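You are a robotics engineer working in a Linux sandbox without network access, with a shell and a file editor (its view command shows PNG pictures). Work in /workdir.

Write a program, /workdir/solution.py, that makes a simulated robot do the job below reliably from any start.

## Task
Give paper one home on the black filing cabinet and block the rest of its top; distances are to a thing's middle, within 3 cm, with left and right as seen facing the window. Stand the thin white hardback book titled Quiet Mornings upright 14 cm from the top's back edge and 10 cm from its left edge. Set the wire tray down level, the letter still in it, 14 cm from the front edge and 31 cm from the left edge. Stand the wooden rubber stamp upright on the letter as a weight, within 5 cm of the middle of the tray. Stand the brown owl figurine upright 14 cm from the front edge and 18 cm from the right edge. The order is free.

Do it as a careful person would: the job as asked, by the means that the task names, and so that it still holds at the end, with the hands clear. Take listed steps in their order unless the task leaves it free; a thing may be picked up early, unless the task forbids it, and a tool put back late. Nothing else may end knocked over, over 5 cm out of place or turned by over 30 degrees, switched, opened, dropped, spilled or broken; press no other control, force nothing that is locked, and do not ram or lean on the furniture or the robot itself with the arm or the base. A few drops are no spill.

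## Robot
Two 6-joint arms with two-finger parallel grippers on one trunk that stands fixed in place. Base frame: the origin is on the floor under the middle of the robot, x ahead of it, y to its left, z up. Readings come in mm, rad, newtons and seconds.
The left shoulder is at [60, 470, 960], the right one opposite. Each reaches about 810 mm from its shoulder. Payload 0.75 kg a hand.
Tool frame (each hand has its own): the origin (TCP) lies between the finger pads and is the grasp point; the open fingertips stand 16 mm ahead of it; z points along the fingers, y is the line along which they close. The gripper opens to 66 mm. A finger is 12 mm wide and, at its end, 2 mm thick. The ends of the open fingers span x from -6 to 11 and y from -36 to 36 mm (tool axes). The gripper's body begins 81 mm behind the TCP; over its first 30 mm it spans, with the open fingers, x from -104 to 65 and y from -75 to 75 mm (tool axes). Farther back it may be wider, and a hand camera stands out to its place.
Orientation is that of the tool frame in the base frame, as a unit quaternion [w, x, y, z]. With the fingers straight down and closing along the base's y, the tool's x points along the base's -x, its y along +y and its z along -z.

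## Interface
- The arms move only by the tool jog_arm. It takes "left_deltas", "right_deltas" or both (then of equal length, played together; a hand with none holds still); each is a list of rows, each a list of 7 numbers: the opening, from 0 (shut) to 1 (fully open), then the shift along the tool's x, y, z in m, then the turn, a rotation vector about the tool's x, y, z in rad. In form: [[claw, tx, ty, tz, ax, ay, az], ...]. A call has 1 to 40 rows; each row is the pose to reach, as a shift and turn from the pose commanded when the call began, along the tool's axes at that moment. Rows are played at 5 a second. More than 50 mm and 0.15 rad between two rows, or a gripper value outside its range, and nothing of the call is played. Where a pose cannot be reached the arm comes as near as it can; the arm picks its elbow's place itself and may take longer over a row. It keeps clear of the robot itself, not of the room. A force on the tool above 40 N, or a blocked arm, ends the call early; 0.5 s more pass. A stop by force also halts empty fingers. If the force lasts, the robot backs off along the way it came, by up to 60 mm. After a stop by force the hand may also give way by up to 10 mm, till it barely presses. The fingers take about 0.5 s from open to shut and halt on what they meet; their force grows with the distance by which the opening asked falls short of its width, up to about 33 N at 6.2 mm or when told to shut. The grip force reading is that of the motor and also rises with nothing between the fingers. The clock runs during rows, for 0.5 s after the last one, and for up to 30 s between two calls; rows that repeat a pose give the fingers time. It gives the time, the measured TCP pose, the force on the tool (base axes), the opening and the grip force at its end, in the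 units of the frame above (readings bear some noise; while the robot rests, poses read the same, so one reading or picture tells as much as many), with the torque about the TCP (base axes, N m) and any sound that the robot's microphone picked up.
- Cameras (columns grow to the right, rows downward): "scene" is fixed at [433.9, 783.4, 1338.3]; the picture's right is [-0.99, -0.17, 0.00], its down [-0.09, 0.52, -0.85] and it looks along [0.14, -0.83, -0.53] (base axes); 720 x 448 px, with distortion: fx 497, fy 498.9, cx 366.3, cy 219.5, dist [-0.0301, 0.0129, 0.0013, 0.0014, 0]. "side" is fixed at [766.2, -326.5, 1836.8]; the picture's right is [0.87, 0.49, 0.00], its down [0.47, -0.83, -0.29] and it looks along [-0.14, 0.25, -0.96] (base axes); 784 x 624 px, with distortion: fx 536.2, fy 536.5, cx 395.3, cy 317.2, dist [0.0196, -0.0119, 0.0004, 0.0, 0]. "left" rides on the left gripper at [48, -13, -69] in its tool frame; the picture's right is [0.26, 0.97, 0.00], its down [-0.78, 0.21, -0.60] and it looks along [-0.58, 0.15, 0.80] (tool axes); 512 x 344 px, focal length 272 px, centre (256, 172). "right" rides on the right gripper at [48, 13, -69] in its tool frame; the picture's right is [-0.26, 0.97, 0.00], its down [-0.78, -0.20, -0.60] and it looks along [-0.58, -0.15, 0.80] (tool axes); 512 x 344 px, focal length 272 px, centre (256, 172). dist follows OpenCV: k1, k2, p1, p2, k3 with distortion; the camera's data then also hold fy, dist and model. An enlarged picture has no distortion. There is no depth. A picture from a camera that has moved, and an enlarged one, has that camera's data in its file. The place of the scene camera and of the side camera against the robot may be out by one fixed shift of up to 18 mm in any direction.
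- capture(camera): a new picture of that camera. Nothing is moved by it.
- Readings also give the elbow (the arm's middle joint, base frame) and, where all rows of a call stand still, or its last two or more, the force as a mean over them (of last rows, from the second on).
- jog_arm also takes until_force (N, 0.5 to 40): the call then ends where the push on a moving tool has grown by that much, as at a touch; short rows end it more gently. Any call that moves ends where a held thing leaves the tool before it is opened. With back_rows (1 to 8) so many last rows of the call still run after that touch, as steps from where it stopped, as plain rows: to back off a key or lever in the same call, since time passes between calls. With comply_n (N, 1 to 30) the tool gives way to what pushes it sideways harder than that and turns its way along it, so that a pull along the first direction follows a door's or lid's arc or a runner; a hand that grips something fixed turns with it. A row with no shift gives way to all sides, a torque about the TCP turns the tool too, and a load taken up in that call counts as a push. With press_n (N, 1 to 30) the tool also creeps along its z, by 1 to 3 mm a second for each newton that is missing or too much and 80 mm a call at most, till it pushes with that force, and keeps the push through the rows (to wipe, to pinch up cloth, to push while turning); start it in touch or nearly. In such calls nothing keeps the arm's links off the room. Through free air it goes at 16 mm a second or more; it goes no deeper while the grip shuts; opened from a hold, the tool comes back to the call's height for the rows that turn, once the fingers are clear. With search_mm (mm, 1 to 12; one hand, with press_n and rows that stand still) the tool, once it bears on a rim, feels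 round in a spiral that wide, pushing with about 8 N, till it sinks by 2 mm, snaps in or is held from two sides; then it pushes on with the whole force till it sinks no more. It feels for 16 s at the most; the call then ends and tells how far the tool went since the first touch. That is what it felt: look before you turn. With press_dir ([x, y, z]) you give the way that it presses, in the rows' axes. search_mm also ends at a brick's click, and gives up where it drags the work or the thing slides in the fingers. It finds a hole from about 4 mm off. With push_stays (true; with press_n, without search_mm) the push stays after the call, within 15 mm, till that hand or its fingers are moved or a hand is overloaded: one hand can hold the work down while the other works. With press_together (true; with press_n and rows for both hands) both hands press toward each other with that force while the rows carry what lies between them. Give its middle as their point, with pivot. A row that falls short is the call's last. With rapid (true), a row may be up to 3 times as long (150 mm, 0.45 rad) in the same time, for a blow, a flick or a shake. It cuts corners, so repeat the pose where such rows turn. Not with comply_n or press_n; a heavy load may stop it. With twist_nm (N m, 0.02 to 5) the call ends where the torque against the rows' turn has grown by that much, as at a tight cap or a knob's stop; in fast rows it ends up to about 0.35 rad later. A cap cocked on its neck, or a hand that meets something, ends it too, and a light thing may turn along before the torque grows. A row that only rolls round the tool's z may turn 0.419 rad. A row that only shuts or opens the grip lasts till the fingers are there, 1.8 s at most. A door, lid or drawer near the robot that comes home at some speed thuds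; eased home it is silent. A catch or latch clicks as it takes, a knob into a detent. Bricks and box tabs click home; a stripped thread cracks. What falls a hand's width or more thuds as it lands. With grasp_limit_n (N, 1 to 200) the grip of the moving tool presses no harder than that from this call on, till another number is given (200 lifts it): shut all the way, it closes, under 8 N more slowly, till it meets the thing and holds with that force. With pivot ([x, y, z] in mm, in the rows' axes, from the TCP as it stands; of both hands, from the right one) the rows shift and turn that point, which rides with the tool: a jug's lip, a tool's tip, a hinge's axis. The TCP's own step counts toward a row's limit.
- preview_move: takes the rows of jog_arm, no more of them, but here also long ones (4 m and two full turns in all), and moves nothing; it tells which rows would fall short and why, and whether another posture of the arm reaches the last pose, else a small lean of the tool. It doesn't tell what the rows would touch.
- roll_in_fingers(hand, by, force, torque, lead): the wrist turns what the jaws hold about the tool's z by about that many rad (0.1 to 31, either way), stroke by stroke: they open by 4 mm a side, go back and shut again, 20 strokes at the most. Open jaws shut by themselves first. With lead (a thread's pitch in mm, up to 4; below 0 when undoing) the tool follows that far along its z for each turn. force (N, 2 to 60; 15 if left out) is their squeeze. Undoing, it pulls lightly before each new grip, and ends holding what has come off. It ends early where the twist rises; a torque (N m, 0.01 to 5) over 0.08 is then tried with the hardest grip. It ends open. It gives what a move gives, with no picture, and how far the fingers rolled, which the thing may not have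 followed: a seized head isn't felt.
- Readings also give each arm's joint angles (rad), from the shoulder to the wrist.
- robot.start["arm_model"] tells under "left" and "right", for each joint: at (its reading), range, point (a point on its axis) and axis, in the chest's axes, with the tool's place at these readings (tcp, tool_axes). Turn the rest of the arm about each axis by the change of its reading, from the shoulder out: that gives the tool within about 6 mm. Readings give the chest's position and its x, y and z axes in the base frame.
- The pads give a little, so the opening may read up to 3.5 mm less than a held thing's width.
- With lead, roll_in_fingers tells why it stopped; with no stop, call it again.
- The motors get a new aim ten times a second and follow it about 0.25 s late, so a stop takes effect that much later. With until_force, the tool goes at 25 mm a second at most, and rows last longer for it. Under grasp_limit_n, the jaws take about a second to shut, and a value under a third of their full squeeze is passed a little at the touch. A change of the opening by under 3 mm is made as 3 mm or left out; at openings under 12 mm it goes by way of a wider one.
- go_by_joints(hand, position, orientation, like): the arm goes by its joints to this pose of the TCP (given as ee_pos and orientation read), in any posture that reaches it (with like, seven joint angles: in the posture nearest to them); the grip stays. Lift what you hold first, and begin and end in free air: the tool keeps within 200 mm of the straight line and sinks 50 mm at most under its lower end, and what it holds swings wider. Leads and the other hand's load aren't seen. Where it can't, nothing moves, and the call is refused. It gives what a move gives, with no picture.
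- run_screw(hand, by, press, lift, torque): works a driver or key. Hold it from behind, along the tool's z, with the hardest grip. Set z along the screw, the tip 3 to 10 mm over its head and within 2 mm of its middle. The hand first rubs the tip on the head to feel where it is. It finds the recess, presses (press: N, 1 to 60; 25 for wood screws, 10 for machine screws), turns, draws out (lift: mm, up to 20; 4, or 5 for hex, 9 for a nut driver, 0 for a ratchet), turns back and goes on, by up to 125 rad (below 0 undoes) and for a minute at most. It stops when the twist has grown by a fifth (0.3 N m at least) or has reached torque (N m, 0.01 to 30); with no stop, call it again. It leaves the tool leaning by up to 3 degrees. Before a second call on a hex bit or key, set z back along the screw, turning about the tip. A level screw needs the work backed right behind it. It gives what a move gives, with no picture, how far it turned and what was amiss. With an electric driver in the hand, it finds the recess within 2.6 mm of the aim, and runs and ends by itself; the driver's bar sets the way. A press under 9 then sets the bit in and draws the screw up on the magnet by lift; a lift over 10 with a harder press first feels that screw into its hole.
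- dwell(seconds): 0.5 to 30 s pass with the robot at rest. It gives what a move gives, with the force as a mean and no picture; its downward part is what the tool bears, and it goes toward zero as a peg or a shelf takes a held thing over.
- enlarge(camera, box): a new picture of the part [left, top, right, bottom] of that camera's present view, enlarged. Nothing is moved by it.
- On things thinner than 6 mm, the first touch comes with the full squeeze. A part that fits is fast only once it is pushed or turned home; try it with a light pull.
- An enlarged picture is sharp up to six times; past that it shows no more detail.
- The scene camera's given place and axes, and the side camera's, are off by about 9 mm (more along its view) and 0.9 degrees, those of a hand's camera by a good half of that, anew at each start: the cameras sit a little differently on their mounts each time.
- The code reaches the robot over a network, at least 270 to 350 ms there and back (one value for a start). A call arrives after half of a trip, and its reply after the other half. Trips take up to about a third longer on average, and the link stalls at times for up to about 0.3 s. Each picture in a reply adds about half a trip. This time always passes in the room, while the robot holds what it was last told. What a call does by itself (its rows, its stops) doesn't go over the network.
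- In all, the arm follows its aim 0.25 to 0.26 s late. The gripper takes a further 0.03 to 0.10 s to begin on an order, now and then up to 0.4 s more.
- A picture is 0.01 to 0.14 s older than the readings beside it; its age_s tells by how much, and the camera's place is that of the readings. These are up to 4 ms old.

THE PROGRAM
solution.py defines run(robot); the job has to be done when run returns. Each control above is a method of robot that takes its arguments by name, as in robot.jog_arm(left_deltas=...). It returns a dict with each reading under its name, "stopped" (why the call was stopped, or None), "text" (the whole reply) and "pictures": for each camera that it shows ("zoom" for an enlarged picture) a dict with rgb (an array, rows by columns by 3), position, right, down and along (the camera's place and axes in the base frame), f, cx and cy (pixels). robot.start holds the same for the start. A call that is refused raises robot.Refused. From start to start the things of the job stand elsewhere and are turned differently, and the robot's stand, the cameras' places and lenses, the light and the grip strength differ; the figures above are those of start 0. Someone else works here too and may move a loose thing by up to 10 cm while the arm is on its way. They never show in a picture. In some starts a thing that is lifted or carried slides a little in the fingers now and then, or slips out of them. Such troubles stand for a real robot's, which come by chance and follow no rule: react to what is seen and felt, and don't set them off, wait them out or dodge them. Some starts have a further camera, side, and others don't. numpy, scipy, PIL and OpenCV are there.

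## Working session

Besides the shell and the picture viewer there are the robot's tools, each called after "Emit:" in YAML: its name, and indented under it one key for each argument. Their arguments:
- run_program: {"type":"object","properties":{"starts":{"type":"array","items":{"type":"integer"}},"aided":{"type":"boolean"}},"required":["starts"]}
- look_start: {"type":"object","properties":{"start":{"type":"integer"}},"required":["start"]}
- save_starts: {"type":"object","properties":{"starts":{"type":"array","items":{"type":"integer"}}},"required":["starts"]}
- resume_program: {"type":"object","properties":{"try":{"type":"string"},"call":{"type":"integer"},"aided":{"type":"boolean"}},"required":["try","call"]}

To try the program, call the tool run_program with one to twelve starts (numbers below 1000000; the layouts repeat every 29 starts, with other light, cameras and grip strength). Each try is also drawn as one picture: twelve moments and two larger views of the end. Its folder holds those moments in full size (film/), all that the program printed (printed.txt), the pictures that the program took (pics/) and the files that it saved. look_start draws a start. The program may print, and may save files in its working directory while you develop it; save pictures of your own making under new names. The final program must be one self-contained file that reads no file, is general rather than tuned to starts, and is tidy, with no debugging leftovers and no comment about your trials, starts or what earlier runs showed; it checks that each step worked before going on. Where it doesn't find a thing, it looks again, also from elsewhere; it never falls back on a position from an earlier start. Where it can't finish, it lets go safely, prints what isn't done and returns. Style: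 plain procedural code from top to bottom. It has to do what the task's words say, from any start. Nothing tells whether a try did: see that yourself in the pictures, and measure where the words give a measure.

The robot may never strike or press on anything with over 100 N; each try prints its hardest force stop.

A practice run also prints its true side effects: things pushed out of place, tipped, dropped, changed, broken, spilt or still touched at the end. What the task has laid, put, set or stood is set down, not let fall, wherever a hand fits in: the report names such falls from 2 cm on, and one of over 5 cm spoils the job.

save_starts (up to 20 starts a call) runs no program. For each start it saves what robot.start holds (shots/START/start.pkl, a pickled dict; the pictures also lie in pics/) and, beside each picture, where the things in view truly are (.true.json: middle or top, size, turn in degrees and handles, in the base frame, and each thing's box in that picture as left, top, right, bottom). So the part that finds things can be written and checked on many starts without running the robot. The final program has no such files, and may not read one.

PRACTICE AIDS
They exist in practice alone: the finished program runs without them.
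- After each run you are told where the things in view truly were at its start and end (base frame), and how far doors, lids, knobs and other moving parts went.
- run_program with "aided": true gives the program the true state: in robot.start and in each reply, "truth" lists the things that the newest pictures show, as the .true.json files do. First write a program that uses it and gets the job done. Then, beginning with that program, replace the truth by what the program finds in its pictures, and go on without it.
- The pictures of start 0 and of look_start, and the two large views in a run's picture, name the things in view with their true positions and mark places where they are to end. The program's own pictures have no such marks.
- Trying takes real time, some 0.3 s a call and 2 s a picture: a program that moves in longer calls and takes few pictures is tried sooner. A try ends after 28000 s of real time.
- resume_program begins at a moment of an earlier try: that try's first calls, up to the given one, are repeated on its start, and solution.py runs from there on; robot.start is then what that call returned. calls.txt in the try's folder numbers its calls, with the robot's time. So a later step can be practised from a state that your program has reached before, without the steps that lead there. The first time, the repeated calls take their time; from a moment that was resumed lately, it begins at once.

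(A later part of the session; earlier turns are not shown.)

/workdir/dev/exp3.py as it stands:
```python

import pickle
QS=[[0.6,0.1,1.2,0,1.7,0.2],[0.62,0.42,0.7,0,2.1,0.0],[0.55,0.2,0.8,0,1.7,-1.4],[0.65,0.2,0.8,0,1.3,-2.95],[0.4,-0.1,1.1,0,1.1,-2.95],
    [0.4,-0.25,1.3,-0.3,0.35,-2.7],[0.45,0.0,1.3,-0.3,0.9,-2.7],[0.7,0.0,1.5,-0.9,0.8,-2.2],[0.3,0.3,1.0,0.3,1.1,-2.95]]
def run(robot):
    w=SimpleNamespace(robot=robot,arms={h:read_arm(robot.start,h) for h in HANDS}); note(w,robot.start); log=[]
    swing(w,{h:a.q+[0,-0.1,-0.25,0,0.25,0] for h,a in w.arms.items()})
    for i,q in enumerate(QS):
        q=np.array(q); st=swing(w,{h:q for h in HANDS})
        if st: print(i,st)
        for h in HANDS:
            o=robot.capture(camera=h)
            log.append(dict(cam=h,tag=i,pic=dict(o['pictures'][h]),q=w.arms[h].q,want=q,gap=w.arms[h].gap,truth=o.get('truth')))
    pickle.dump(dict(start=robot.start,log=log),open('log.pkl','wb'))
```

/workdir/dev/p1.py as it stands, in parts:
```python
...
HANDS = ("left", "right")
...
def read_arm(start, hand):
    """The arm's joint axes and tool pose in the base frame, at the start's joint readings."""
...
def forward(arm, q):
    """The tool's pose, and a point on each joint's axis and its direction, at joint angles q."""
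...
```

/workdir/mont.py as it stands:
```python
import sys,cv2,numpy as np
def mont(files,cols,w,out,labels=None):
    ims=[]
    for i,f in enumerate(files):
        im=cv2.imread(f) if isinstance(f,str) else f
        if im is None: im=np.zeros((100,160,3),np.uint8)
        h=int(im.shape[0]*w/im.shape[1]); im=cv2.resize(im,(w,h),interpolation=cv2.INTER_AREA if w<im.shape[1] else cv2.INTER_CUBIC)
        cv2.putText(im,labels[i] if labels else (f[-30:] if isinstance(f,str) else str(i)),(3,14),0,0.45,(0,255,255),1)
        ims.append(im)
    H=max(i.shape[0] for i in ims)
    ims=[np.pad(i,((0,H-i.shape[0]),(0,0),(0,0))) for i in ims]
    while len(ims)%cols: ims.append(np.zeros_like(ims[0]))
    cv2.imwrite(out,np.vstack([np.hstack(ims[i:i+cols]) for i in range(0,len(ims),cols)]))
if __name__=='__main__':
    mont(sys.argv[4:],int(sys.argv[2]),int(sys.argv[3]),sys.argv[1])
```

Emit:
run_program:
  starts: [0,2,3,8,10,11,13,14,16,17,26,28]
  aided: true

```text
start 0: the program ran to its end; ended at 43 s after 28 calls; force stops 0; side effects: none; picture: runs/007_start0/film.png
truly, at the start (base frame, mm): hardback book middle [733.0, 129.0, 903.0], turned -90.0 degrees; filing cabinet top top [640.0, -45.0, 780.0], turned -90.0 degrees; wire letter tray middle [530.0, -272.0, 818.0], turned -89.0 degrees; rubber stamp middle [505.0, 204.0, 819.0], turned -36.0 degrees; wire letter tray top [530.0, -271.0, 784.0], turned -89.0 degrees; owl figurine middle [720.0, -368.0, 831.0], turned -86.0 degrees; letter middle [527.0, -271.0, 784.0], its own corners [[421.0, -413.0, 784.0], [637.0, -409.0, 784.0], [632.0, -130.0, 785.0], [417.0, -134.0, 784.0]], 100% lying open
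truly, at the end (base frame, mm): hardback book middle [733.0, 129.0, 903.0], turned -90.0 degrees; filing cabinet top top [640.0, -45.0, 780.0], turned -90.0 degrees; wire letter tray middle [530.0, -272.0, 818.0], turned -89.0 degrees; rubber stamp middle [505.0, 204.0, 819.0], turned -36.0 degrees; wire letter tray top [530.0, -271.0, 784.0], turned -89.0 degrees; owl figurine middle [720.0, -368.0, 831.0], turned -86.0 degrees; letter middle [527.0, -271.0, 784.0], its own corners [[421.0, -413.0, 784.0], [637.0, -409.0, 784.0], [632.0, -130.0, 785.0], [417.0, -134.0, 784.0]], 100% lying open; sixth blind slat middle [1020.0, 290.0, 1170.0], turned to 0.0 degrees (shut 0.0, open 85.0); fifth blind slat middle [1020.0, 290.0, 1123.0], turned to 0.0 degrees (shut 0.0, open 85.0); seventh blind slat middle [1020.0, 290.0, 1216.0], turned to 0.0 degrees (shut 0.0, open 85.0); fourth blind slat middle [1020.0, 290.0, 1077.0], turned to 0.0 degrees (shut 0.0, open 85.0); eighth blind slat middle [1020.0, 290.0, 1263.0], turned to 0.0 degrees (shut 0.0, open 85.0)
truly, parts that move: sixth blind slat turns from 0 (shut) to 85 (open) degrees: 0 at the start, 0 to 0 on the way, 0 at the end; fifth blind slat turns from 0 (shut) to 85 (open) degrees: 0 at the start, 0 to 0 on the way, 0 at the end; seventh blind slat turns from 0 (shut) to 85 (open) degrees: 0 at the start, 0 to 0 on the way, 0 at the end; fourth blind slat turns from 0 (shut) to 85 (open) degrees: 0 at the start, 0 to 0 on the way, 0 at the end; eighth blind slat turns from 0 (shut) to 85 (open) degrees: 0 at the start, 0 to 0 on the way, 0 at the end

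start 2: the program ran to its end; ended at 45 s after 28 calls; force stops 0; side effects: none; picture: runs/007_start2/film.png
truly, at the start (base frame, mm): hardback book middle [683.0, 129.0, 903.0], turned -90.0 degrees; filing cabinet top top [590.0, -45.0, 780.0], turned -90.0 degrees; wire letter tray middle [481.0, -116.0, 818.0], turned -89.0 degrees; rubber stamp middle [359.0, 293.0, 819.0], turned -111.0 degrees; wire letter tray top [481.0, -115.0, 784.0], turned -89.0 degrees; owl figurine middle [783.0, -346.0, 831.0], turned -18.0 degrees; letter middle [478.0, -115.0, 784.0], its own corners [[372.0, -256.0, 784.0], [588.0, -253.0, 784.0], [584.0, 26.0, 785.0], [368.0, 22.0, 784.0]], 100% lying open
truly, at the end (base frame, mm): hardback book middle [683.0, 129.0, 903.0], turned -90.0 degrees; filing cabinet top top [590.0, -45.0, 780.0], turned -90.0 degrees; wire letter tray middle [481.0, -116.0, 818.0], turned -89.0 degrees; rubber stamp middle [359.0, 293.0, 819.0], turned -111.0 degrees; wire letter tray top [481.0, -115.0, 784.0], turned -89.0 degrees; owl figurine middle [783.0, -346.0, 831.0], turned -18.0 degrees; sixth blind slat middle [970.0, 290.0, 1170.0], turned to 0.0 degrees (shut 0.0, open 85.0); fifth blind slat middle [970.0, 290.0, 1123.0], turned to 0.0 degrees (shut 0.0, open 85.0); seventh blind slat middle [970.0, 290.0, 1216.0], turned to 0.0 degrees (shut 0.0, open 85.0); fourth blind slat middle [970.0, 290.0, 1077.0], turned to 0.0 degrees (shut 0.0, open 85.0); eighth blind slat middle [970.0, 290.0, 1263.0], turned to 0.0 degrees (shut 0.0, open 85.0); third blind slat middle [970.0, 290.0, 1030.0], turned to 0.0 degrees (shut 0.0, open 85.0); ninth blind slat middle [970.0, 290.0, 1309.0], turned to 0.0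 degrees (shut 0.0, open 85.0); letter middle [478.0, -115.0, 784.0], its own corners [[372.0, -256.0, 784.0], [588.0, -253.0, 784.0], [584.0, 26.0, 785.0], [368.0, 22.0, 784.0]], 100% lying open; second blind slat middle [970.0, 290.0, 984.0], turned to 0.0 degrees (shut 0.0, open 85.0); tenth blind slat middle [970.0, 290.0, 1356.0], turned to 0.0 degrees (shut 0.0, open 85.0)
truly, parts that move: seventh blind slat turns from 0 (shut) to 85 (open) degrees: 0 at the start, 0 to 0 on the way, 0 at the end; eighth blind slat turns from 0 (shut) to 85 (open) degrees: 0 at the start, 0 to 0 on the way, 0 at the end; sixth blind slat turns from 0 (shut) to 85 (open) degrees: 0 at the start, 0 to 0 on the way, 0 at the end; ninth blind slat turns from 0 (shut) to 85 (open) degrees: 0 at the start, 0 to 0 on the way, 0 at the end; fifth blind slat turns from 0 (shut) to 85 (open) degrees: 0 at the start, 0 to 0 on the way, 0 at the end; tenth blind slat turns from 0 (shut) to 85 (open) degrees: 0 at the start, 0 to 0 on the way, 0 at the end; fourth blind slat turns from 0 (shut) to 85 (open) degrees: 0 at the start, 0 to 0 on the way, 0 at the end; third blind slat turns from 0 (shut) to 85 (open) degrees: 0 at the start, 0 to 0 on the way, 0 at the end

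start 3: the program ran to its end; ended at 42 s after 28 calls; force stops 0; side effects: none; picture: runs/007_start3/film.png
truly, at the start (base frame, mm): hardback book middle [683.0, 179.0, 903.0], turned -90.0 degrees; filing cabinet top top [590.0, 5.0, 780.0], turned -90.0 degrees; wire letter tray middle [429.0, -252.0, 818.0], turned -89.0 degrees; rubber stamp middle [569.0, 338.0, 819.0], turned 130.0 degrees; wire letter tray top [429.0, -251.0, 784.0], turned -89.0 degrees; owl figurine middle [783.0, -222.0, 831.0], turned 69.0 degrees; letter middle [426.0, -251.0, 784.0], its own corners [[320.0, -392.0, 784.0], [536.0, -389.0, 784.0], [532.0, -110.0, 785.0], [316.0, -113.0, 784.0]], 100% lying open
truly, at the end (base frame, mm): hardback book middle [683.0, 179.0, 903.0], turned -90.0 degrees; filing cabinet top top [590.0, 5.0, 780.0], turned -90.0 degrees; wire letter tray middle [429.0, -252.0, 818.0], turned -89.0 degrees; rubber stamp middle [569.0, 338.0, 819.0], turned 130.0 degrees; wire letter tray top [429.0, -251.0, 784.0], turned -89.0 degrees; owl figurine middle [783.0, -222.0, 831.0], turned 69.0 degrees; sixth blind slat middle [970.0, 341.0, 1170.0], turned to 0.0 degrees (shut 0.0, open 85.0); fifth blind slat middle [970.0, 341.0, 1123.0], turned to 0.0 degrees (shut 0.0, open 85.0); seventh blind slat middle [970.0, 341.0, 1216.0], turned to 0.0 degrees (shut 0.0, open 85.0); fourth blind slat middle [970.0, 341.0, 1077.0], turned to 0.0 degrees (shut 0.0, open 85.0); eighth blind slat middle [970.0, 341.0, 1263.0], turned to 0.0 degrees (shut 0.0, open 85.0); third blind slat middle [970.0, 341.0, 1030.0], turned to 0.0 degrees (shut 0.0, open 85.0); letter middle [426.0, -251.0, 784.0], its own corners [[320.0,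 -392.0, 784.0], [536.0, -389.0, 784.0], [532.0, -110.0, 785.0], [316.0, -113.0, 784.0]], 100% lying open; ninth blind slat middle [970.0, 341.0, 1309.0], turned to 0.0 degrees (shut 0.0, open 85.0); second blind slat middle [970.0, 341.0, 984.0], turned to 0.0 degrees (shut 0.0, open 85.0); tenth blind slat middle [970.0, 341.0, 1356.0], turned to 0.0 degrees (shut 0.0, open 85.0)
truly, parts that move: seventh blind slat turns from 0 (shut) to 85 (open) degrees: 0 at the start, 0 to 0 on the way, 0 at the end; eighth blind slat turns from 0 (shut) to 85 (open) degrees: 0 at the start, 0 to 0 on the way, 0 at the end; sixth blind slat turns from 0 (shut) to 85 (open) degrees: 0 at the start, 0 to 0 on the way, 0 at the end; ninth blind slat turns from 0 (shut) to 85 (open) degrees: 0 at the start, 0 to 0 on the way, 0 at the end; fifth blind slat turns from 0 (shut) to 85 (open) degrees: 0 at the start, 0 to 0 on the way, 0 at the end; tenth blind slat turns from 0 (shut) to 85 (open) degrees: 0 at the start, 0 to 0 on the way, 0 at the end; fourth blind slat turns from 0 (shut) to 85 (open) degrees: 0 at the start, 0 to 0 on the way, 0 at the end; third blind slat turns from 0 (shut) to 85 (open) degrees: 0 at the start, 0 to 0 on the way, 0 at the end

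start 8: the program ran to its end; ended at 44 s after 28 calls; force stops 0; side effects: none; picture: runs/007_start8/film.png
truly, at the start (base frame, mm): hardback book middle [683.0, 179.0, 903.0], turned -90.0 degrees; filing cabinet top top [590.0, 5.0, 780.0], turned -90.0 degrees; wire letter tray middle [464.0, -186.0, 818.0], turned -89.0 degrees; rubber stamp middle [595.0, 349.0, 819.0], turned 98.0 degrees; wire letter tray top [464.0, -185.0, 784.0], turned -89.0 degrees; owl figurine middle [726.0, -307.0, 831.0], turned 20.0 degrees; letter middle [461.0, -185.0, 784.0], its own corners [[355.0, -326.0, 784.0], [571.0, -323.0, 784.0], [567.0, -44.0, 785.0], [351.0, -48.0, 784.0]], 100% lying open
truly, at the end (base frame, mm): hardback book middle [683.0, 179.0, 903.0], turned -90.0 degrees; filing cabinet top top [590.0, 5.0, 780.0], turned -90.0 degrees; wire letter tray middle [464.0, -186.0, 818.0], turned -89.0 degrees; rubber stamp middle [595.0, 349.0, 819.0], turned 98.0 degrees; wire letter tray top [464.0, -185.0, 784.0], turned -89.0 degrees; owl figurine middle [726.0, -307.0, 831.0], turned 20.0 degrees; sixth blind slat middle [970.0, 340.0, 1170.0], turned to 0.0 degrees (shut 0.0, open 85.0); fifth blind slat middle [970.0, 340.0, 1123.0], turned to 0.0 degrees (shut 0.0, open 85.0); seventh blind slat middle [970.0, 340.0, 1216.0], turned to 0.0 degrees (shut 0.0, open 85.0); fourth blind slat middle [970.0, 340.0, 1077.0], turned to 0.0 degrees (shut 0.0, open 85.0); eighth blind slat middle [970.0, 340.0, 1263.0], turned to 0.0 degrees (shut 0.0, open 85.0); letter middle [461.0, -185.0, 784.0], its own corners [[355.0, -326.0, 784.0], [571.0, -323.0, 784.0], [567.0, -44.0, 785.0], [351.0, -48.0, 784.0]], 100% lying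 open; third blind slat middle [970.0, 340.0, 1030.0], turned to 0.0 degrees (shut 0.0, open 85.0); ninth blind slat middle [970.0, 340.0, 1309.0], turned to 0.0 degrees (shut 0.0, open 85.0); second blind slat middle [970.0, 340.0, 984.0], turned to 0.0 degrees (shut 0.0, open 85.0); tenth blind slat middle [970.0, 340.0, 1356.0], turned to 0.0 degrees (shut 0.0, open 85.0)
truly, parts that move: seventh blind slat turns from 0 (shut) to 85 (open) degrees: 0 at the start, 0 to 0 on the way, 0 at the end; eighth blind slat turns from 0 (shut) to 85 (open) degrees: 0 at the start, 0 to 0 on the way, 0 at the end; sixth blind slat turns from 0 (shut) to 85 (open) degrees: 0 at the start, 0 to 0 on the way, 0 at the end; ninth blind slat turns from 0 (shut) to 85 (open) degrees: 0 at the start, 0 to 0 on the way, 0 at the end; fifth blind slat turns from 0 (shut) to 85 (open) degrees: 0 at the start, 0 to 0 on the way, 0 at the end; fourth blind slat turns from 0 (shut) to 85 (open) degrees: 0 at the start, 0 to 0 on the way, 0 at the end; third blind slat turns from 0 (shut) to 85 (open) degrees: 0 at the start, 0 to 0 on the way, 0 at the end; second blind slat turns from 0 (shut) to 85 (open) degrees: 0 at the start, 0 to 0 on the way, 0 at the end

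start 10: the program ran to its end; ended at 43 s after 28 calls; force stops 0; side effects: none; picture: runs/007_start10/film.png
truly, at the start (base frame, mm): hardback book middle [733.0, 129.0, 903.0], turned -90.0 degrees; filing cabinet top top [640.0, -45.0, 780.0], turned -90.0 degrees; wire letter tray middle [497.0, -167.0, 818.0], turned -89.0 degrees; rubber stamp middle [442.0, 277.0, 819.0], turned -6.0 degrees; wire letter tray top [497.0, -166.0, 784.0], turned -89.0 degrees; owl figurine middle [782.0, -268.0, 831.0], turned 15.0 degrees; letter middle [494.0, -166.0, 784.0], its own corners [[388.0, -307.0, 784.0], [604.0, -304.0, 784.0], [600.0, -25.0, 785.0], [384.0, -29.0, 784.0]], 100% lying open
truly, at the end (base frame, mm): hardback book middle [733.0, 129.0, 903.0], turned -90.0 degrees; filing cabinet top top [640.0, -45.0, 780.0], turned -90.0 degrees; wire letter tray middle [497.0, -167.0, 818.0], turned -89.0 degrees; rubber stamp middle [442.0, 277.0, 819.0], turned -6.0 degrees; wire letter tray top [497.0, -166.0, 784.0], turned -89.0 degrees; owl figurine middle [782.0, -268.0, 831.0], turned 15.0 degrees; letter middle [494.0, -166.0, 784.0], its own corners [[388.0, -307.0, 784.0], [604.0, -304.0, 784.0], [600.0, -25.0, 785.0], [384.0, -29.0, 784.0]], 100% lying open; sixth blind slat middle [1020.0, 290.0, 1170.0], turned to 0.0 degrees (shut 0.0, open 85.0); fifth blind slat middle [1020.0, 290.0, 1123.0], turned to 0.0 degrees (shut 0.0, open 85.0); seventh blind slat middle [1020.0, 290.0, 1216.0], turned to 0.0 degrees (shut 0.0, open 85.0); fourth blind slat middle [1020.0, 290.0, 1077.0], turned to 0.0 degrees (shut 0.0, open 85.0); eighth blind slat middle [1020.0, 290.0, 1263.0], turned to 0.0 degrees (shut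 0.0, open 85.0)
truly, parts that move: sixth blind slat turns from 0 (shut) to 85 (open) degrees: 0 at the start, 0 to 0 on the way, 0 at the end; fifth blind slat turns from 0 (shut) to 85 (open) degrees: 0 at the start, 0 to 0 on the way, 0 at the end; seventh blind slat turns from 0 (shut) to 85 (open) degrees: 0 at the start, 0 to 0 on the way, 0 at the end; fourth blind slat turns from 0 (shut) to 85 (open) degrees: 0 at the start, 0 to 0 on the way, 0 at the end; eighth blind slat turns from 0 (shut) to 85 (open) degrees: 0 at the start, 0 to 0 on the way, 0 at the end

start 11: the program ran to its end; ended at 40 s after 28 calls; force stops 0; side effects: none; picture: runs/007_start11/film.png
truly, at the start (base frame, mm): hardback book middle [683.0, 179.0, 903.0], turned -90.0 degrees; filing cabinet top top [590.0, 5.0, 780.0], turned -90.0 degrees; wire letter tray middle [477.0, -257.0, 818.0], turned -89.0 degrees; rubber stamp middle [535.0, 302.0, 819.0], turned -106.0 degrees; wire letter tray top [477.0, -256.0, 784.0], turned -89.0 degrees; owl figurine middle [690.0, -326.0, 831.0], turned 15.0 degrees; letter middle [474.0, -256.0, 784.0], its own corners [[368.0, -397.0, 784.0], [584.0, -394.0, 784.0], [580.0, -115.0, 785.0], [364.0, -118.0, 784.0]], 100% lying open
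truly, at the end (base frame, mm): hardback book middle [683.0, 179.0, 903.0], turned -90.0 degrees; filing cabinet top top [590.0, 5.0, 780.0], turned -90.0 degrees; wire letter tray middle [477.0, -257.0, 818.0], turned -89.0 degrees; rubber stamp middle [535.0, 302.0, 819.0], turned -106.0 degrees; wire letter tray top [477.0, -256.0, 784.0], turned -89.0 degrees; owl figurine middle [690.0, -326.0, 831.0], turned 15.0 degrees; sixth blind slat middle [970.0, 341.0, 1170.0], turned to 0.0 degrees (shut 0.0, open 85.0); letter middle [474.0, -256.0, 784.0], its own corners [[368.0, -397.0, 784.0], [584.0, -394.0, 784.0], [580.0, -115.0, 785.0], [364.0, -118.0, 784.0]], 100% lying open; fifth blind slat middle [970.0, 341.0, 1123.0], turned to 0.0 degrees (shut 0.0, open 85.0); seventh blind slat middle [970.0, 341.0, 1216.0], turned to 0.0 degrees (shut 0.0, open 85.0); fourth blind slat middle [970.0, 341.0, 1077.0], turned to 0.0 degrees (shut 0.0, open 85.0); eighth blind slat middle [970.0, 341.0, 1263.0], turned to 0.0 degrees (shut 0.0, open 85.0); third blind slat middle [970.0, 341.0, 1030.0], turned to 0.0 degrees (shut 0.0, open 85.0); second blind slat middle [970.0, 341.0, 984.0], turned to 0.0 degrees (shut 0.0, open 85.0)
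truly, parts that move: seventh blind slat turns from 0 (shut) to 85 (open) degrees: 0 at the start, 0 to 0 on the way, 0 at the end; eighth blind slat turns from 0 (shut) to 85 (open) degrees: 0 at the start, 0 to 0 on the way, 0 at the end; sixth blind slat turns from 0 (shut) to 85 (open) degrees: 0 at the start, 0 to 0 on the way, 0 at the end; ninth blind slat turns from 0 (shut) to 85 (open) degrees: 0 at the start, 0 to 0 on the way, 0 at the end; fifth blind slat turns from 0 (shut) to 85 (open) degrees: 0 at the start, 0 to 0 on the way, 0 at the end; fourth blind slat turns from 0 (shut) to 85 (open) degrees: 0 at the start, 0 to 0 on the way, 0 at the end; third blind slat turns from 0 (shut) to 85 (open) degrees: 0 at the start, 0 to 0 on the way, 0 at the end; second blind slat turns from 0 (shut) to 85 (open) degrees: 0 at the start, 0 to 0 on the way, 0 at the end

start 13: the program ran to its end; ended at 43 s after 28 calls; force stops 0; side effects: none; picture: runs/007_start13/film.png
truly, at the start (base frame, mm): hardback book middle [733.0, 179.0, 903.0], turned -90.0 degrees; filing cabinet top top [640.0, 5.0, 780.0], turned -90.0 degrees; wire letter tray middle [528.0, -261.0, 818.0], turned -89.0 degrees; rubber stamp middle [438.0, 308.0, 819.0], turned -126.0 degrees; wire letter tray top [528.0, -260.0, 784.0], turned -89.0 degrees; owl figurine middle [779.0, -221.0, 831.0], turned -8.0 degrees; letter middle [525.0, -260.0, 784.0], its own corners [[419.0, -401.0, 784.0], [635.0, -398.0, 784.0], [631.0, -119.0, 785.0], [415.0, -122.0, 784.0]], 100% lying open
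truly, at the end (base frame, mm): hardback book middle [733.0, 179.0, 903.0], turned -90.0 degrees; filing cabinet top top [640.0, 5.0, 780.0], turned -90.0 degrees; wire letter tray middle [528.0, -261.0, 818.0], turned -89.0 degrees; rubber stamp middle [438.0, 308.0, 819.0], turned -126.0 degrees; wire letter tray top [528.0, -260.0, 784.0], turned -89.0 degrees; owl figurine middle [779.0, -221.0, 831.0], turned -8.0 degrees; letter middle [525.0, -260.0, 784.0], its own corners [[419.0, -401.0, 784.0], [635.0, -398.0, 784.0], [631.0, -119.0, 785.0], [415.0, -122.0, 784.0]], 100% lying open; sixth blind slat middle [1020.0, 341.0, 1170.0], turned to 0.0 degrees (shut 0.0, open 85.0); fifth blind slat middle [1020.0, 341.0, 1123.0], turned to 0.0 degrees (shut 0.0, open 85.0); seventh blind slat middle [1020.0, 341.0, 1216.0], turned to 0.0 degrees (shut 0.0, open 85.0); fourth blind slat middle [1020.0, 341.0, 1077.0], turned to 0.0 degrees (shut 0.0, open 85.0)
truly, parts that move: sixth blind slat turns from 0 (shut) to 85 (open) degrees: 0 at the start, 0 to 0 on the way, 0 at the end; fifth blind slat turns from 0 (shut) to 85 (open) degrees: 0 at the start, 0 to 0 on the way, 0 at the end; seventh blind slat turns from 0 (shut) to 85 (open) degrees: 0 at the start, 0 to 0 on the way, 0 at the end; fourth blind slat turns from 0 (shut) to 85 (open) degrees: 0 at the start, 0 to 0 on the way, 0 at the end

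start 14: the program ran to its end; ended at 44 s after 28 calls; force stops 0; side effects: none; picture: runs/007_start14/film.png
truly, at the start (base frame, mm): hardback book middle [733.0, 129.0, 903.0], turned -90.0 degrees; filing cabinet top top [640.0, -45.0, 780.0], turned -90.0 degrees; wire letter tray middle [528.0, -121.0, 818.0], turned -89.0 degrees; rubber stamp middle [437.0, 310.0, 819.0], turned 0.0 degrees; wire letter tray top [528.0, -120.0, 784.0], turned -89.0 degrees; owl figurine middle [718.0, -341.0, 831.0], turned 43.0 degrees; letter middle [525.0, -120.0, 784.0], its own corners [[419.0, -262.0, 784.0], [635.0, -258.0, 784.0], [631.0, 21.0, 785.0], [415.0, 17.0, 784.0]], 100% lying open
truly, at the end (base frame, mm): hardback book middle [733.0, 129.0, 903.0], turned -90.0 degrees; filing cabinet top top [640.0, -45.0, 780.0], turned -90.0 degrees; wire letter tray middle [528.0, -121.0, 818.0], turned -89.0 degrees; rubber stamp middle [437.0, 310.0, 819.0], turned 0.0 degrees; wire letter tray top [528.0, -120.0, 784.0], turned -89.0 degrees; owl figurine middle [718.0, -341.0, 831.0], turned 43.0 degrees; letter middle [525.0, -120.0, 784.0], its own corners [[419.0, -262.0, 784.0], [635.0, -258.0, 784.0], [631.0, 21.0, 785.0], [415.0, 17.0, 784.0]], 100% lying open; sixth blind slat middle [1020.0, 290.0, 1170.0], turned to 0.0 degrees (shut 0.0, open 85.0); seventh blind slat middle [1020.0, 290.0, 1216.0], turned to 0.0 degrees (shut 0.0, open 85.0); fifth blind slat middle [1020.0, 290.0, 1123.0], turned to 0.0 degrees (shut 0.0, open 85.0); fourth blind slat middle [1020.0, 290.0, 1077.0], turned to 0.0 degrees (shut 0.0, open 85.0)
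truly, parts that move: sixth blind slat turns from 0 (shut) to 85 (open) degrees: 0 at the start, 0 to 0 on the way, 0 at the end; seventh blind slat turns from 0 (shut) to 85 (open) degrees: 0 at the start, 0 to 0 on the way, 0 at the end; fifth blind slat turns from 0 (shut) to 85 (open) degrees: 0 at the start, 0 to 0 on the way, 0 at the end; eighth blind slat turns from 0 (shut) to 85 (open) degrees: 0 at the start, 0 to 0 on the way, 0 at the end; fourth blind slat turns from 0 (shut) to 85 (open) degrees: 0 at the start, 0 to 0 on the way, 0 at the end

start 16: the program ran to its end; ended at 44 s after 28 calls; force stops 0; side effects: none; picture: runs/007_start16/film.png
truly, at the start (base frame, mm): hardback book middle [683.0, 129.0, 903.0], turned -90.0 degrees; filing cabinet top top [590.0, -45.0, 780.0], turned -90.0 degrees; wire letter tray middle [448.0, -301.0, 818.0], turned -89.0 degrees; rubber stamp middle [365.0, 279.0, 819.0], turned 95.0 degrees; wire letter tray top [448.0, -300.0, 784.0], turned -89.0 degrees; owl figurine middle [801.0, -284.0, 831.0], turned 143.0 degrees; letter middle [445.0, -300.0, 784.0], its own corners [[339.0, -441.0, 784.0], [555.0, -438.0, 784.0], [550.0, -159.0, 785.0], [335.0, -163.0, 784.0]], 100% lying open
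truly, at the end (base frame, mm): hardback book middle [683.0, 129.0, 903.0], turned -90.0 degrees; filing cabinet top top [590.0, -45.0, 780.0], turned -90.0 degrees; wire letter tray middle [448.0, -301.0, 818.0], turned -89.0 degrees; rubber stamp middle [365.0, 279.0, 819.0], turned 95.0 degrees; wire letter tray top [448.0, -300.0, 784.0], turned -89.0 degrees; owl figurine middle [801.0, -284.0, 831.0], turned 143.0 degrees; sixth blind slat middle [970.0, 290.0, 1170.0], turned to 0.0 degrees (shut 0.0, open 85.0); fifth blind slat middle [970.0, 290.0, 1123.0], turned to 0.0 degrees (shut 0.0, open 85.0); seventh blind slat middle [970.0, 290.0, 1216.0], turned to 0.0 degrees (shut 0.0, open 85.0); fourth blind slat middle [970.0, 290.0, 1077.0], turned to 0.0 degrees (shut 0.0, open 85.0); eighth blind slat middle [970.0, 290.0, 1263.0], turned to 0.0 degrees (shut 0.0, open 85.0); third blind slat middle [970.0, 290.0, 1030.0], turned to 0.0 degrees (shut 0.0, open 85.0); letter middle [445.0, -300.0, 784.0], its own corners [[339.0, -441.0, 784.0], [555.0, -438.0, 784.0], [550.0, -159.0, 785.0], [335.0, -163.0, 784.0]], 100% lying open; ninth blind slat middle [970.0, 290.0, 1309.0], turned to 0.0 degrees (shut 0.0, open 85.0); second blind slat middle [970.0, 290.0, 984.0], turned to 0.0 degrees (shut 0.0, open 85.0); tenth blind slat middle [970.0, 290.0, 1356.0], turned to 0.0 degrees (shut 0.0, open 85.0)
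truly, parts that move: seventh blind slat turns from 0 (shut) to 85 (open) degrees: 0 at the start, 0 to 0 on the way, 0 at the end; eighth blind slat turns from 0 (shut) to 85 (open) degrees: 0 at the start, 0 to 0 on the way, 0 at the end; sixth blind slat turns from 0 (shut) to 85 (open) degrees: 0 at the start, 0 to 0 on the way, 0 at the end; ninth blind slat turns from 0 (shut) to 85 (open) degrees: 0 at the start, 0 to 0 on the way, 0 at the end; fifth blind slat turns from 0 (shut) to 85 (open) degrees: 0 at the start, 0 to 0 on the way, 0 at the end; tenth blind slat turns from 0 (shut) to 85 (open) degrees: 0 at the start, 0 to 0 on the way, 0 at the end; fourth blind slat turns from 0 (shut) to 85 (open) degrees: 0 at the start, 0 to 0 on the way, 0 at the end; third blind slat turns from 0 (shut) to 85 (open) degrees: 0 at the start, 0 to 0 on the way, 0 at the end

start 17: the program ran to its end; ended at 45 s after 28 calls; force stops 0; side effects: none; picture: runs/007_start17/film.png
truly, at the start (base frame, mm): hardback book middle [733.0, 179.0, 903.0], turned -90.0 degrees; filing cabinet top top [640.0, 5.0, 780.0], turned -90.0 degrees; wire letter tray middle [520.0, -167.0, 818.0], turned -89.0 degrees; rubber stamp middle [487.0, 348.0, 819.0], turned -106.0 degrees; wire letter tray top [520.0, -166.0, 784.0], turned -89.0 degrees; owl figurine middle [714.0, -278.0, 831.0], turned -140.0 degrees; letter middle [517.0, -166.0, 784.0], its own corners [[411.0, -307.0, 784.0], [627.0, -304.0, 784.0], [623.0, -25.0, 785.0], [407.0, -29.0, 784.0]], 100% lying open
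truly, at the end (base frame, mm): hardback book middle [733.0, 179.0, 903.0], turned -90.0 degrees; filing cabinet top top [640.0, 5.0, 780.0], turned -90.0 degrees; wire letter tray middle [520.0, -167.0, 818.0], turned -89.0 degrees; rubber stamp middle [487.0, 348.0, 819.0], turned -106.0 degrees; wire letter tray top [520.0, -166.0, 784.0], turned -89.0 degrees; owl figurine middle [714.0, -278.0, 831.0], turned -140.0 degrees; letter middle [517.0, -166.0, 784.0], its own corners [[411.0, -307.0, 784.0], [627.0, -304.0, 784.0], [623.0, -25.0, 785.0], [407.0, -29.0, 784.0]], 100% lying open; sixth blind slat middle [1020.0, 340.0, 1170.0], turned to 0.0 degrees (shut 0.0, open 85.0); fifth blind slat middle [1020.0, 340.0, 1123.0], turned to 0.0 degrees (shut 0.0, open 85.0); seventh blind slat middle [1020.0, 340.0, 1216.0], turned to 0.0 degrees (shut 0.0, open 85.0)
truly, parts that move: sixth blind slat turns from 0 (shut) to 85 (open) degrees: 0 at the start, 0 to 0 on the way, 0 at the end; fifth blind slat turns from 0 (shut) to 85 (open) degrees: 0 at the start, 0 to 0 on the way, 0 at the end; seventh blind slat turns from 0 (shut) to 85 (open) degrees: 0 at the start, 0 to 0 on the way, 0 at the end

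start 26: the program ran to its end; ended at 41 s after 28 calls; force stops 0; side effects: none; picture: runs/007_start26/film.png
truly, at the start (base frame, mm): hardback book middle [683.0, 79.0, 903.0], turned -90.0 degrees; filing cabinet top top [590.0, -95.0, 780.0], turned -90.0 degrees; wire letter tray middle [485.0, -265.0, 818.0], turned -89.0 degrees; rubber stamp middle [371.0, 237.0, 819.0], turned 35.0 degrees; wire letter tray top [485.0, -264.0, 784.0], turned -89.0 degrees; owl figurine middle [807.0, -362.0, 831.0], turned -164.0 degrees; letter middle [482.0, -264.0, 784.0], its own corners [[376.0, -405.0, 784.0], [592.0, -402.0, 784.0], [588.0, -123.0, 785.0], [372.0, -126.0, 784.0]], 100% lying open
truly, at the end (base frame, mm): hardback book middle [683.0, 79.0, 903.0], turned -90.0 degrees; filing cabinet top top [590.0, -95.0, 780.0], turned -90.0 degrees; wire letter tray middle [485.0, -265.0, 818.0], turned -89.0 degrees; rubber stamp middle [371.0, 237.0, 819.0], turned 35.0 degrees; wire letter tray top [485.0, -264.0, 784.0], turned -89.0 degrees; owl figurine middle [807.0, -362.0, 831.0], turned -164.0 degrees; sixth blind slat middle [970.0, 241.0, 1170.0], turned to 0.0 degrees (shut 0.0, open 85.0); fifth blind slat middle [970.0, 241.0, 1123.0], turned to 0.0 degrees (shut 0.0, open 85.0); seventh blind slat middle [970.0, 241.0, 1216.0], turned to 0.0 degrees (shut 0.0, open 85.0); fourth blind slat middle [970.0, 241.0, 1077.0], turned to 0.0 degrees (shut 0.0, open 85.0); eighth blind slat middle [970.0, 241.0, 1263.0], turned to 0.0 degrees (shut 0.0, open 85.0); letter middle [482.0, -264.0, 784.0], its own corners [[376.0, -405.0, 784.0], [592.0, -402.0, 784.0], [588.0, -123.0, 785.0], [372.0, -126.0, 784.0]],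 100% lying open; third blind slat middle [970.0, 241.0, 1030.0], turned to 0.0 degrees (shut 0.0, open 85.0); ninth blind slat middle [970.0, 241.0, 1309.0], turned to 0.0 degrees (shut 0.0, open 85.0); second blind slat middle [970.0, 241.0, 984.0], turned to 0.0 degrees (shut 0.0, open 85.0); tenth blind slat middle [970.0, 241.0, 1356.0], turned to 0.0 degrees (shut 0.0, open 85.0)
truly, parts that move: seventh blind slat turns from 0 (shut) to 85 (open) degrees: 0 at the start, 0 to 0 on the way, 0 at the end; eighth blind slat turns from 0 (shut) to 85 (open) degrees: 0 at the start, 0 to 0 on the way, 0 at the end; sixth blind slat turns from 0 (shut) to 85 (open) degrees: 0 at the start, 0 to 0 on the way, 0 at the end; ninth blind slat turns from 0 (shut) to 85 (open) degrees: 0 at the start, 0 to 0 on the way, 0 at the end; fifth blind slat turns from 0 (shut) to 85 (open) degrees: 0 at the start, 0 to 0 on the way, 0 at the end; fourth blind slat turns from 0 (shut) to 85 (open) degrees: 0 at the start, 0 to 0 on the way, 0 at the end; third blind slat turns from 0 (shut) to 85 (open) degrees: 0 at the start, 0 to 0 on the way, 0 at the end; second blind slat turns from 0 (shut) to 85 (open) degrees: 0 at the start, 0 to 0 on the way, 0 at the end

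start 28: the program ran to its end; ended at 42 s after 28 calls; force stops 0; side effects: none; picture: runs/007_start28/film.png
truly, at the start (base frame, mm): hardback book middle [683.0, 129.0, 903.0], turned -90.0 degrees; filing cabinet top top [590.0, -45.0, 780.0], turned -90.0 degrees; wire letter tray middle [482.0, -199.0, 818.0], turned -89.0 degrees; rubber stamp middle [464.0, 293.0, 819.0], turned 27.0 degrees; wire letter tray top [482.0, -198.0, 784.0], turned -89.0 degrees; owl figurine middle [770.0, -317.0, 831.0], turned 58.0 degrees; letter middle [479.0, -198.0, 784.0], its own corners [[373.0, -339.0, 784.0], [589.0, -336.0, 784.0], [584.0, -57.0, 785.0], [369.0, -61.0, 784.0]], 100% lying open
truly, at the end (base frame, mm): hardback book middle [683.0, 129.0, 903.0], turned -90.0 degrees; filing cabinet top top [590.0, -45.0, 780.0], turned -90.0 degrees; wire letter tray middle [482.0, -199.0, 818.0], turned -89.0 degrees; rubber stamp middle [464.0, 293.0, 819.0], turned 27.0 degrees; wire letter tray top [482.0, -198.0, 784.0], turned -89.0 degrees; owl figurine middle [770.0, -317.0, 831.0], turned 58.0 degrees; sixth blind slat middle [970.0, 290.0, 1170.0], turned to 0.0 degrees (shut 0.0, open 85.0); fifth blind slat middle [970.0, 290.0, 1123.0], turned to 0.0 degrees (shut 0.0, open 85.0); seventh blind slat middle [970.0, 290.0, 1216.0], turned to 0.0 degrees (shut 0.0, open 85.0); fourth blind slat middle [970.0, 290.0, 1077.0], turned to 0.0 degrees (shut 0.0, open 85.0); eighth blind slat middle [970.0, 290.0, 1263.0], turned to 0.0 degrees (shut 0.0, open 85.0); letter middle [479.0, -198.0, 784.0], its own corners [[373.0, -339.0, 784.0], [589.0, -336.0, 784.0], [584.0, -57.0, 785.0], [369.0, -61.0, 784.0]], 100%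 lying open; third blind slat middle [970.0, 290.0, 1030.0], turned to 0.0 degrees (shut 0.0, open 85.0); ninth blind slat middle [970.0, 290.0, 1309.0], turned to 0.0 degrees (shut 0.0, open 85.0); second blind slat middle [970.0, 290.0, 984.0], turned to 0.0 degrees (shut 0.0, open 85.0); tenth blind slat middle [970.0, 290.0, 1356.0], turned to 0.0 degrees (shut 0.0, open 85.0)
truly, parts that move: seventh blind slat turns from 0 (shut) to 85 (open) degrees: 0 at the start, 0 to 0 on the way, 0 at the end; eighth blind slat turns from 0 (shut) to 85 (open) degrees: 0 at the start, 0 to 0 on the way, 0 at the end; sixth blind slat turns from 0 (shut) to 85 (open) degrees: 0 at the start, 0 to 0 on the way, 0 at the end; ninth blind slat turns from 0 (shut) to 85 (open) degrees: 0 at the start, 0 to 0 on the way, 0 at the end; fifth blind slat turns from 0 (shut) to 85 (open) degrees: 0 at the start, 0 to 0 on the way, 0 at the end; tenth blind slat turns from 0 (shut) to 85 (open) degrees: 0 at the start, 0 to 0 on the way, 0 at the end; fourth blind slat turns from 0 (shut) to 85 (open) degrees: 0 at the start, 0 to 0 on the way, 0 at the end; third blind slat turns from 0 (shut) to 85 (open) degrees: 0 at the start, 0 to 0 on the way, 0 at the end
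```

```bash
cd /workdir
cat > dev/fing.py <<'E'
import pickle,glob,sys; sys.path.append('..')
from mont import mont
from p1 import *
np.set_printoptions(precision=1,suppress=True,linewidth=170)
ims=[];res=[]
for r in sorted(glob.glob('../runs/007_*')):
    D=pickle.load(open(r+'/log.pkl','rb'))
    for h in HANDS:
        L=[e for e in D['log'] if e['cam']==h]
        if h=='left': res.append([ (np.round(forward(read_arm(D['start'],h),e['q'])[0][:3,3]-forward(read_arm(D['start'],h),e['want'])[0][:3,3])) for e in L])
        if len(ims)<4:
            ims.append(np.max([e['pic']['rgb'] for e in L if e['tag']!=5],0)[...,::-1].copy())
print(np.mean(res,0).T,np.std(res,0).T,sep='\n')
mont(ims,2,512,'../view/a.png')
E
cd dev; python3 fing.py
```

```text
[[ 0.6  0.4  0.4 -1.9 -0.2 -1.4  2.7  0.1  0.9]
 [ 0.7 -0.5  0.8 -0.3  2.2  0.2 -1.6 -0.6  1.6]
 [ 1.2 -1.  -0.3  0.6  1.4  0.4 -4.1  2.5 -2.2]]
[[1.2 1.3 1.  1.7 1.5 1.  1.1 1.  0.6]
 [0.9 1.3 1.  1.5 1.4 1.2 1.4 1.1 0.8]
 [1.4 1.3 1.4 2.2 2.2 0.9 2.3 2.5 1.8]]
```

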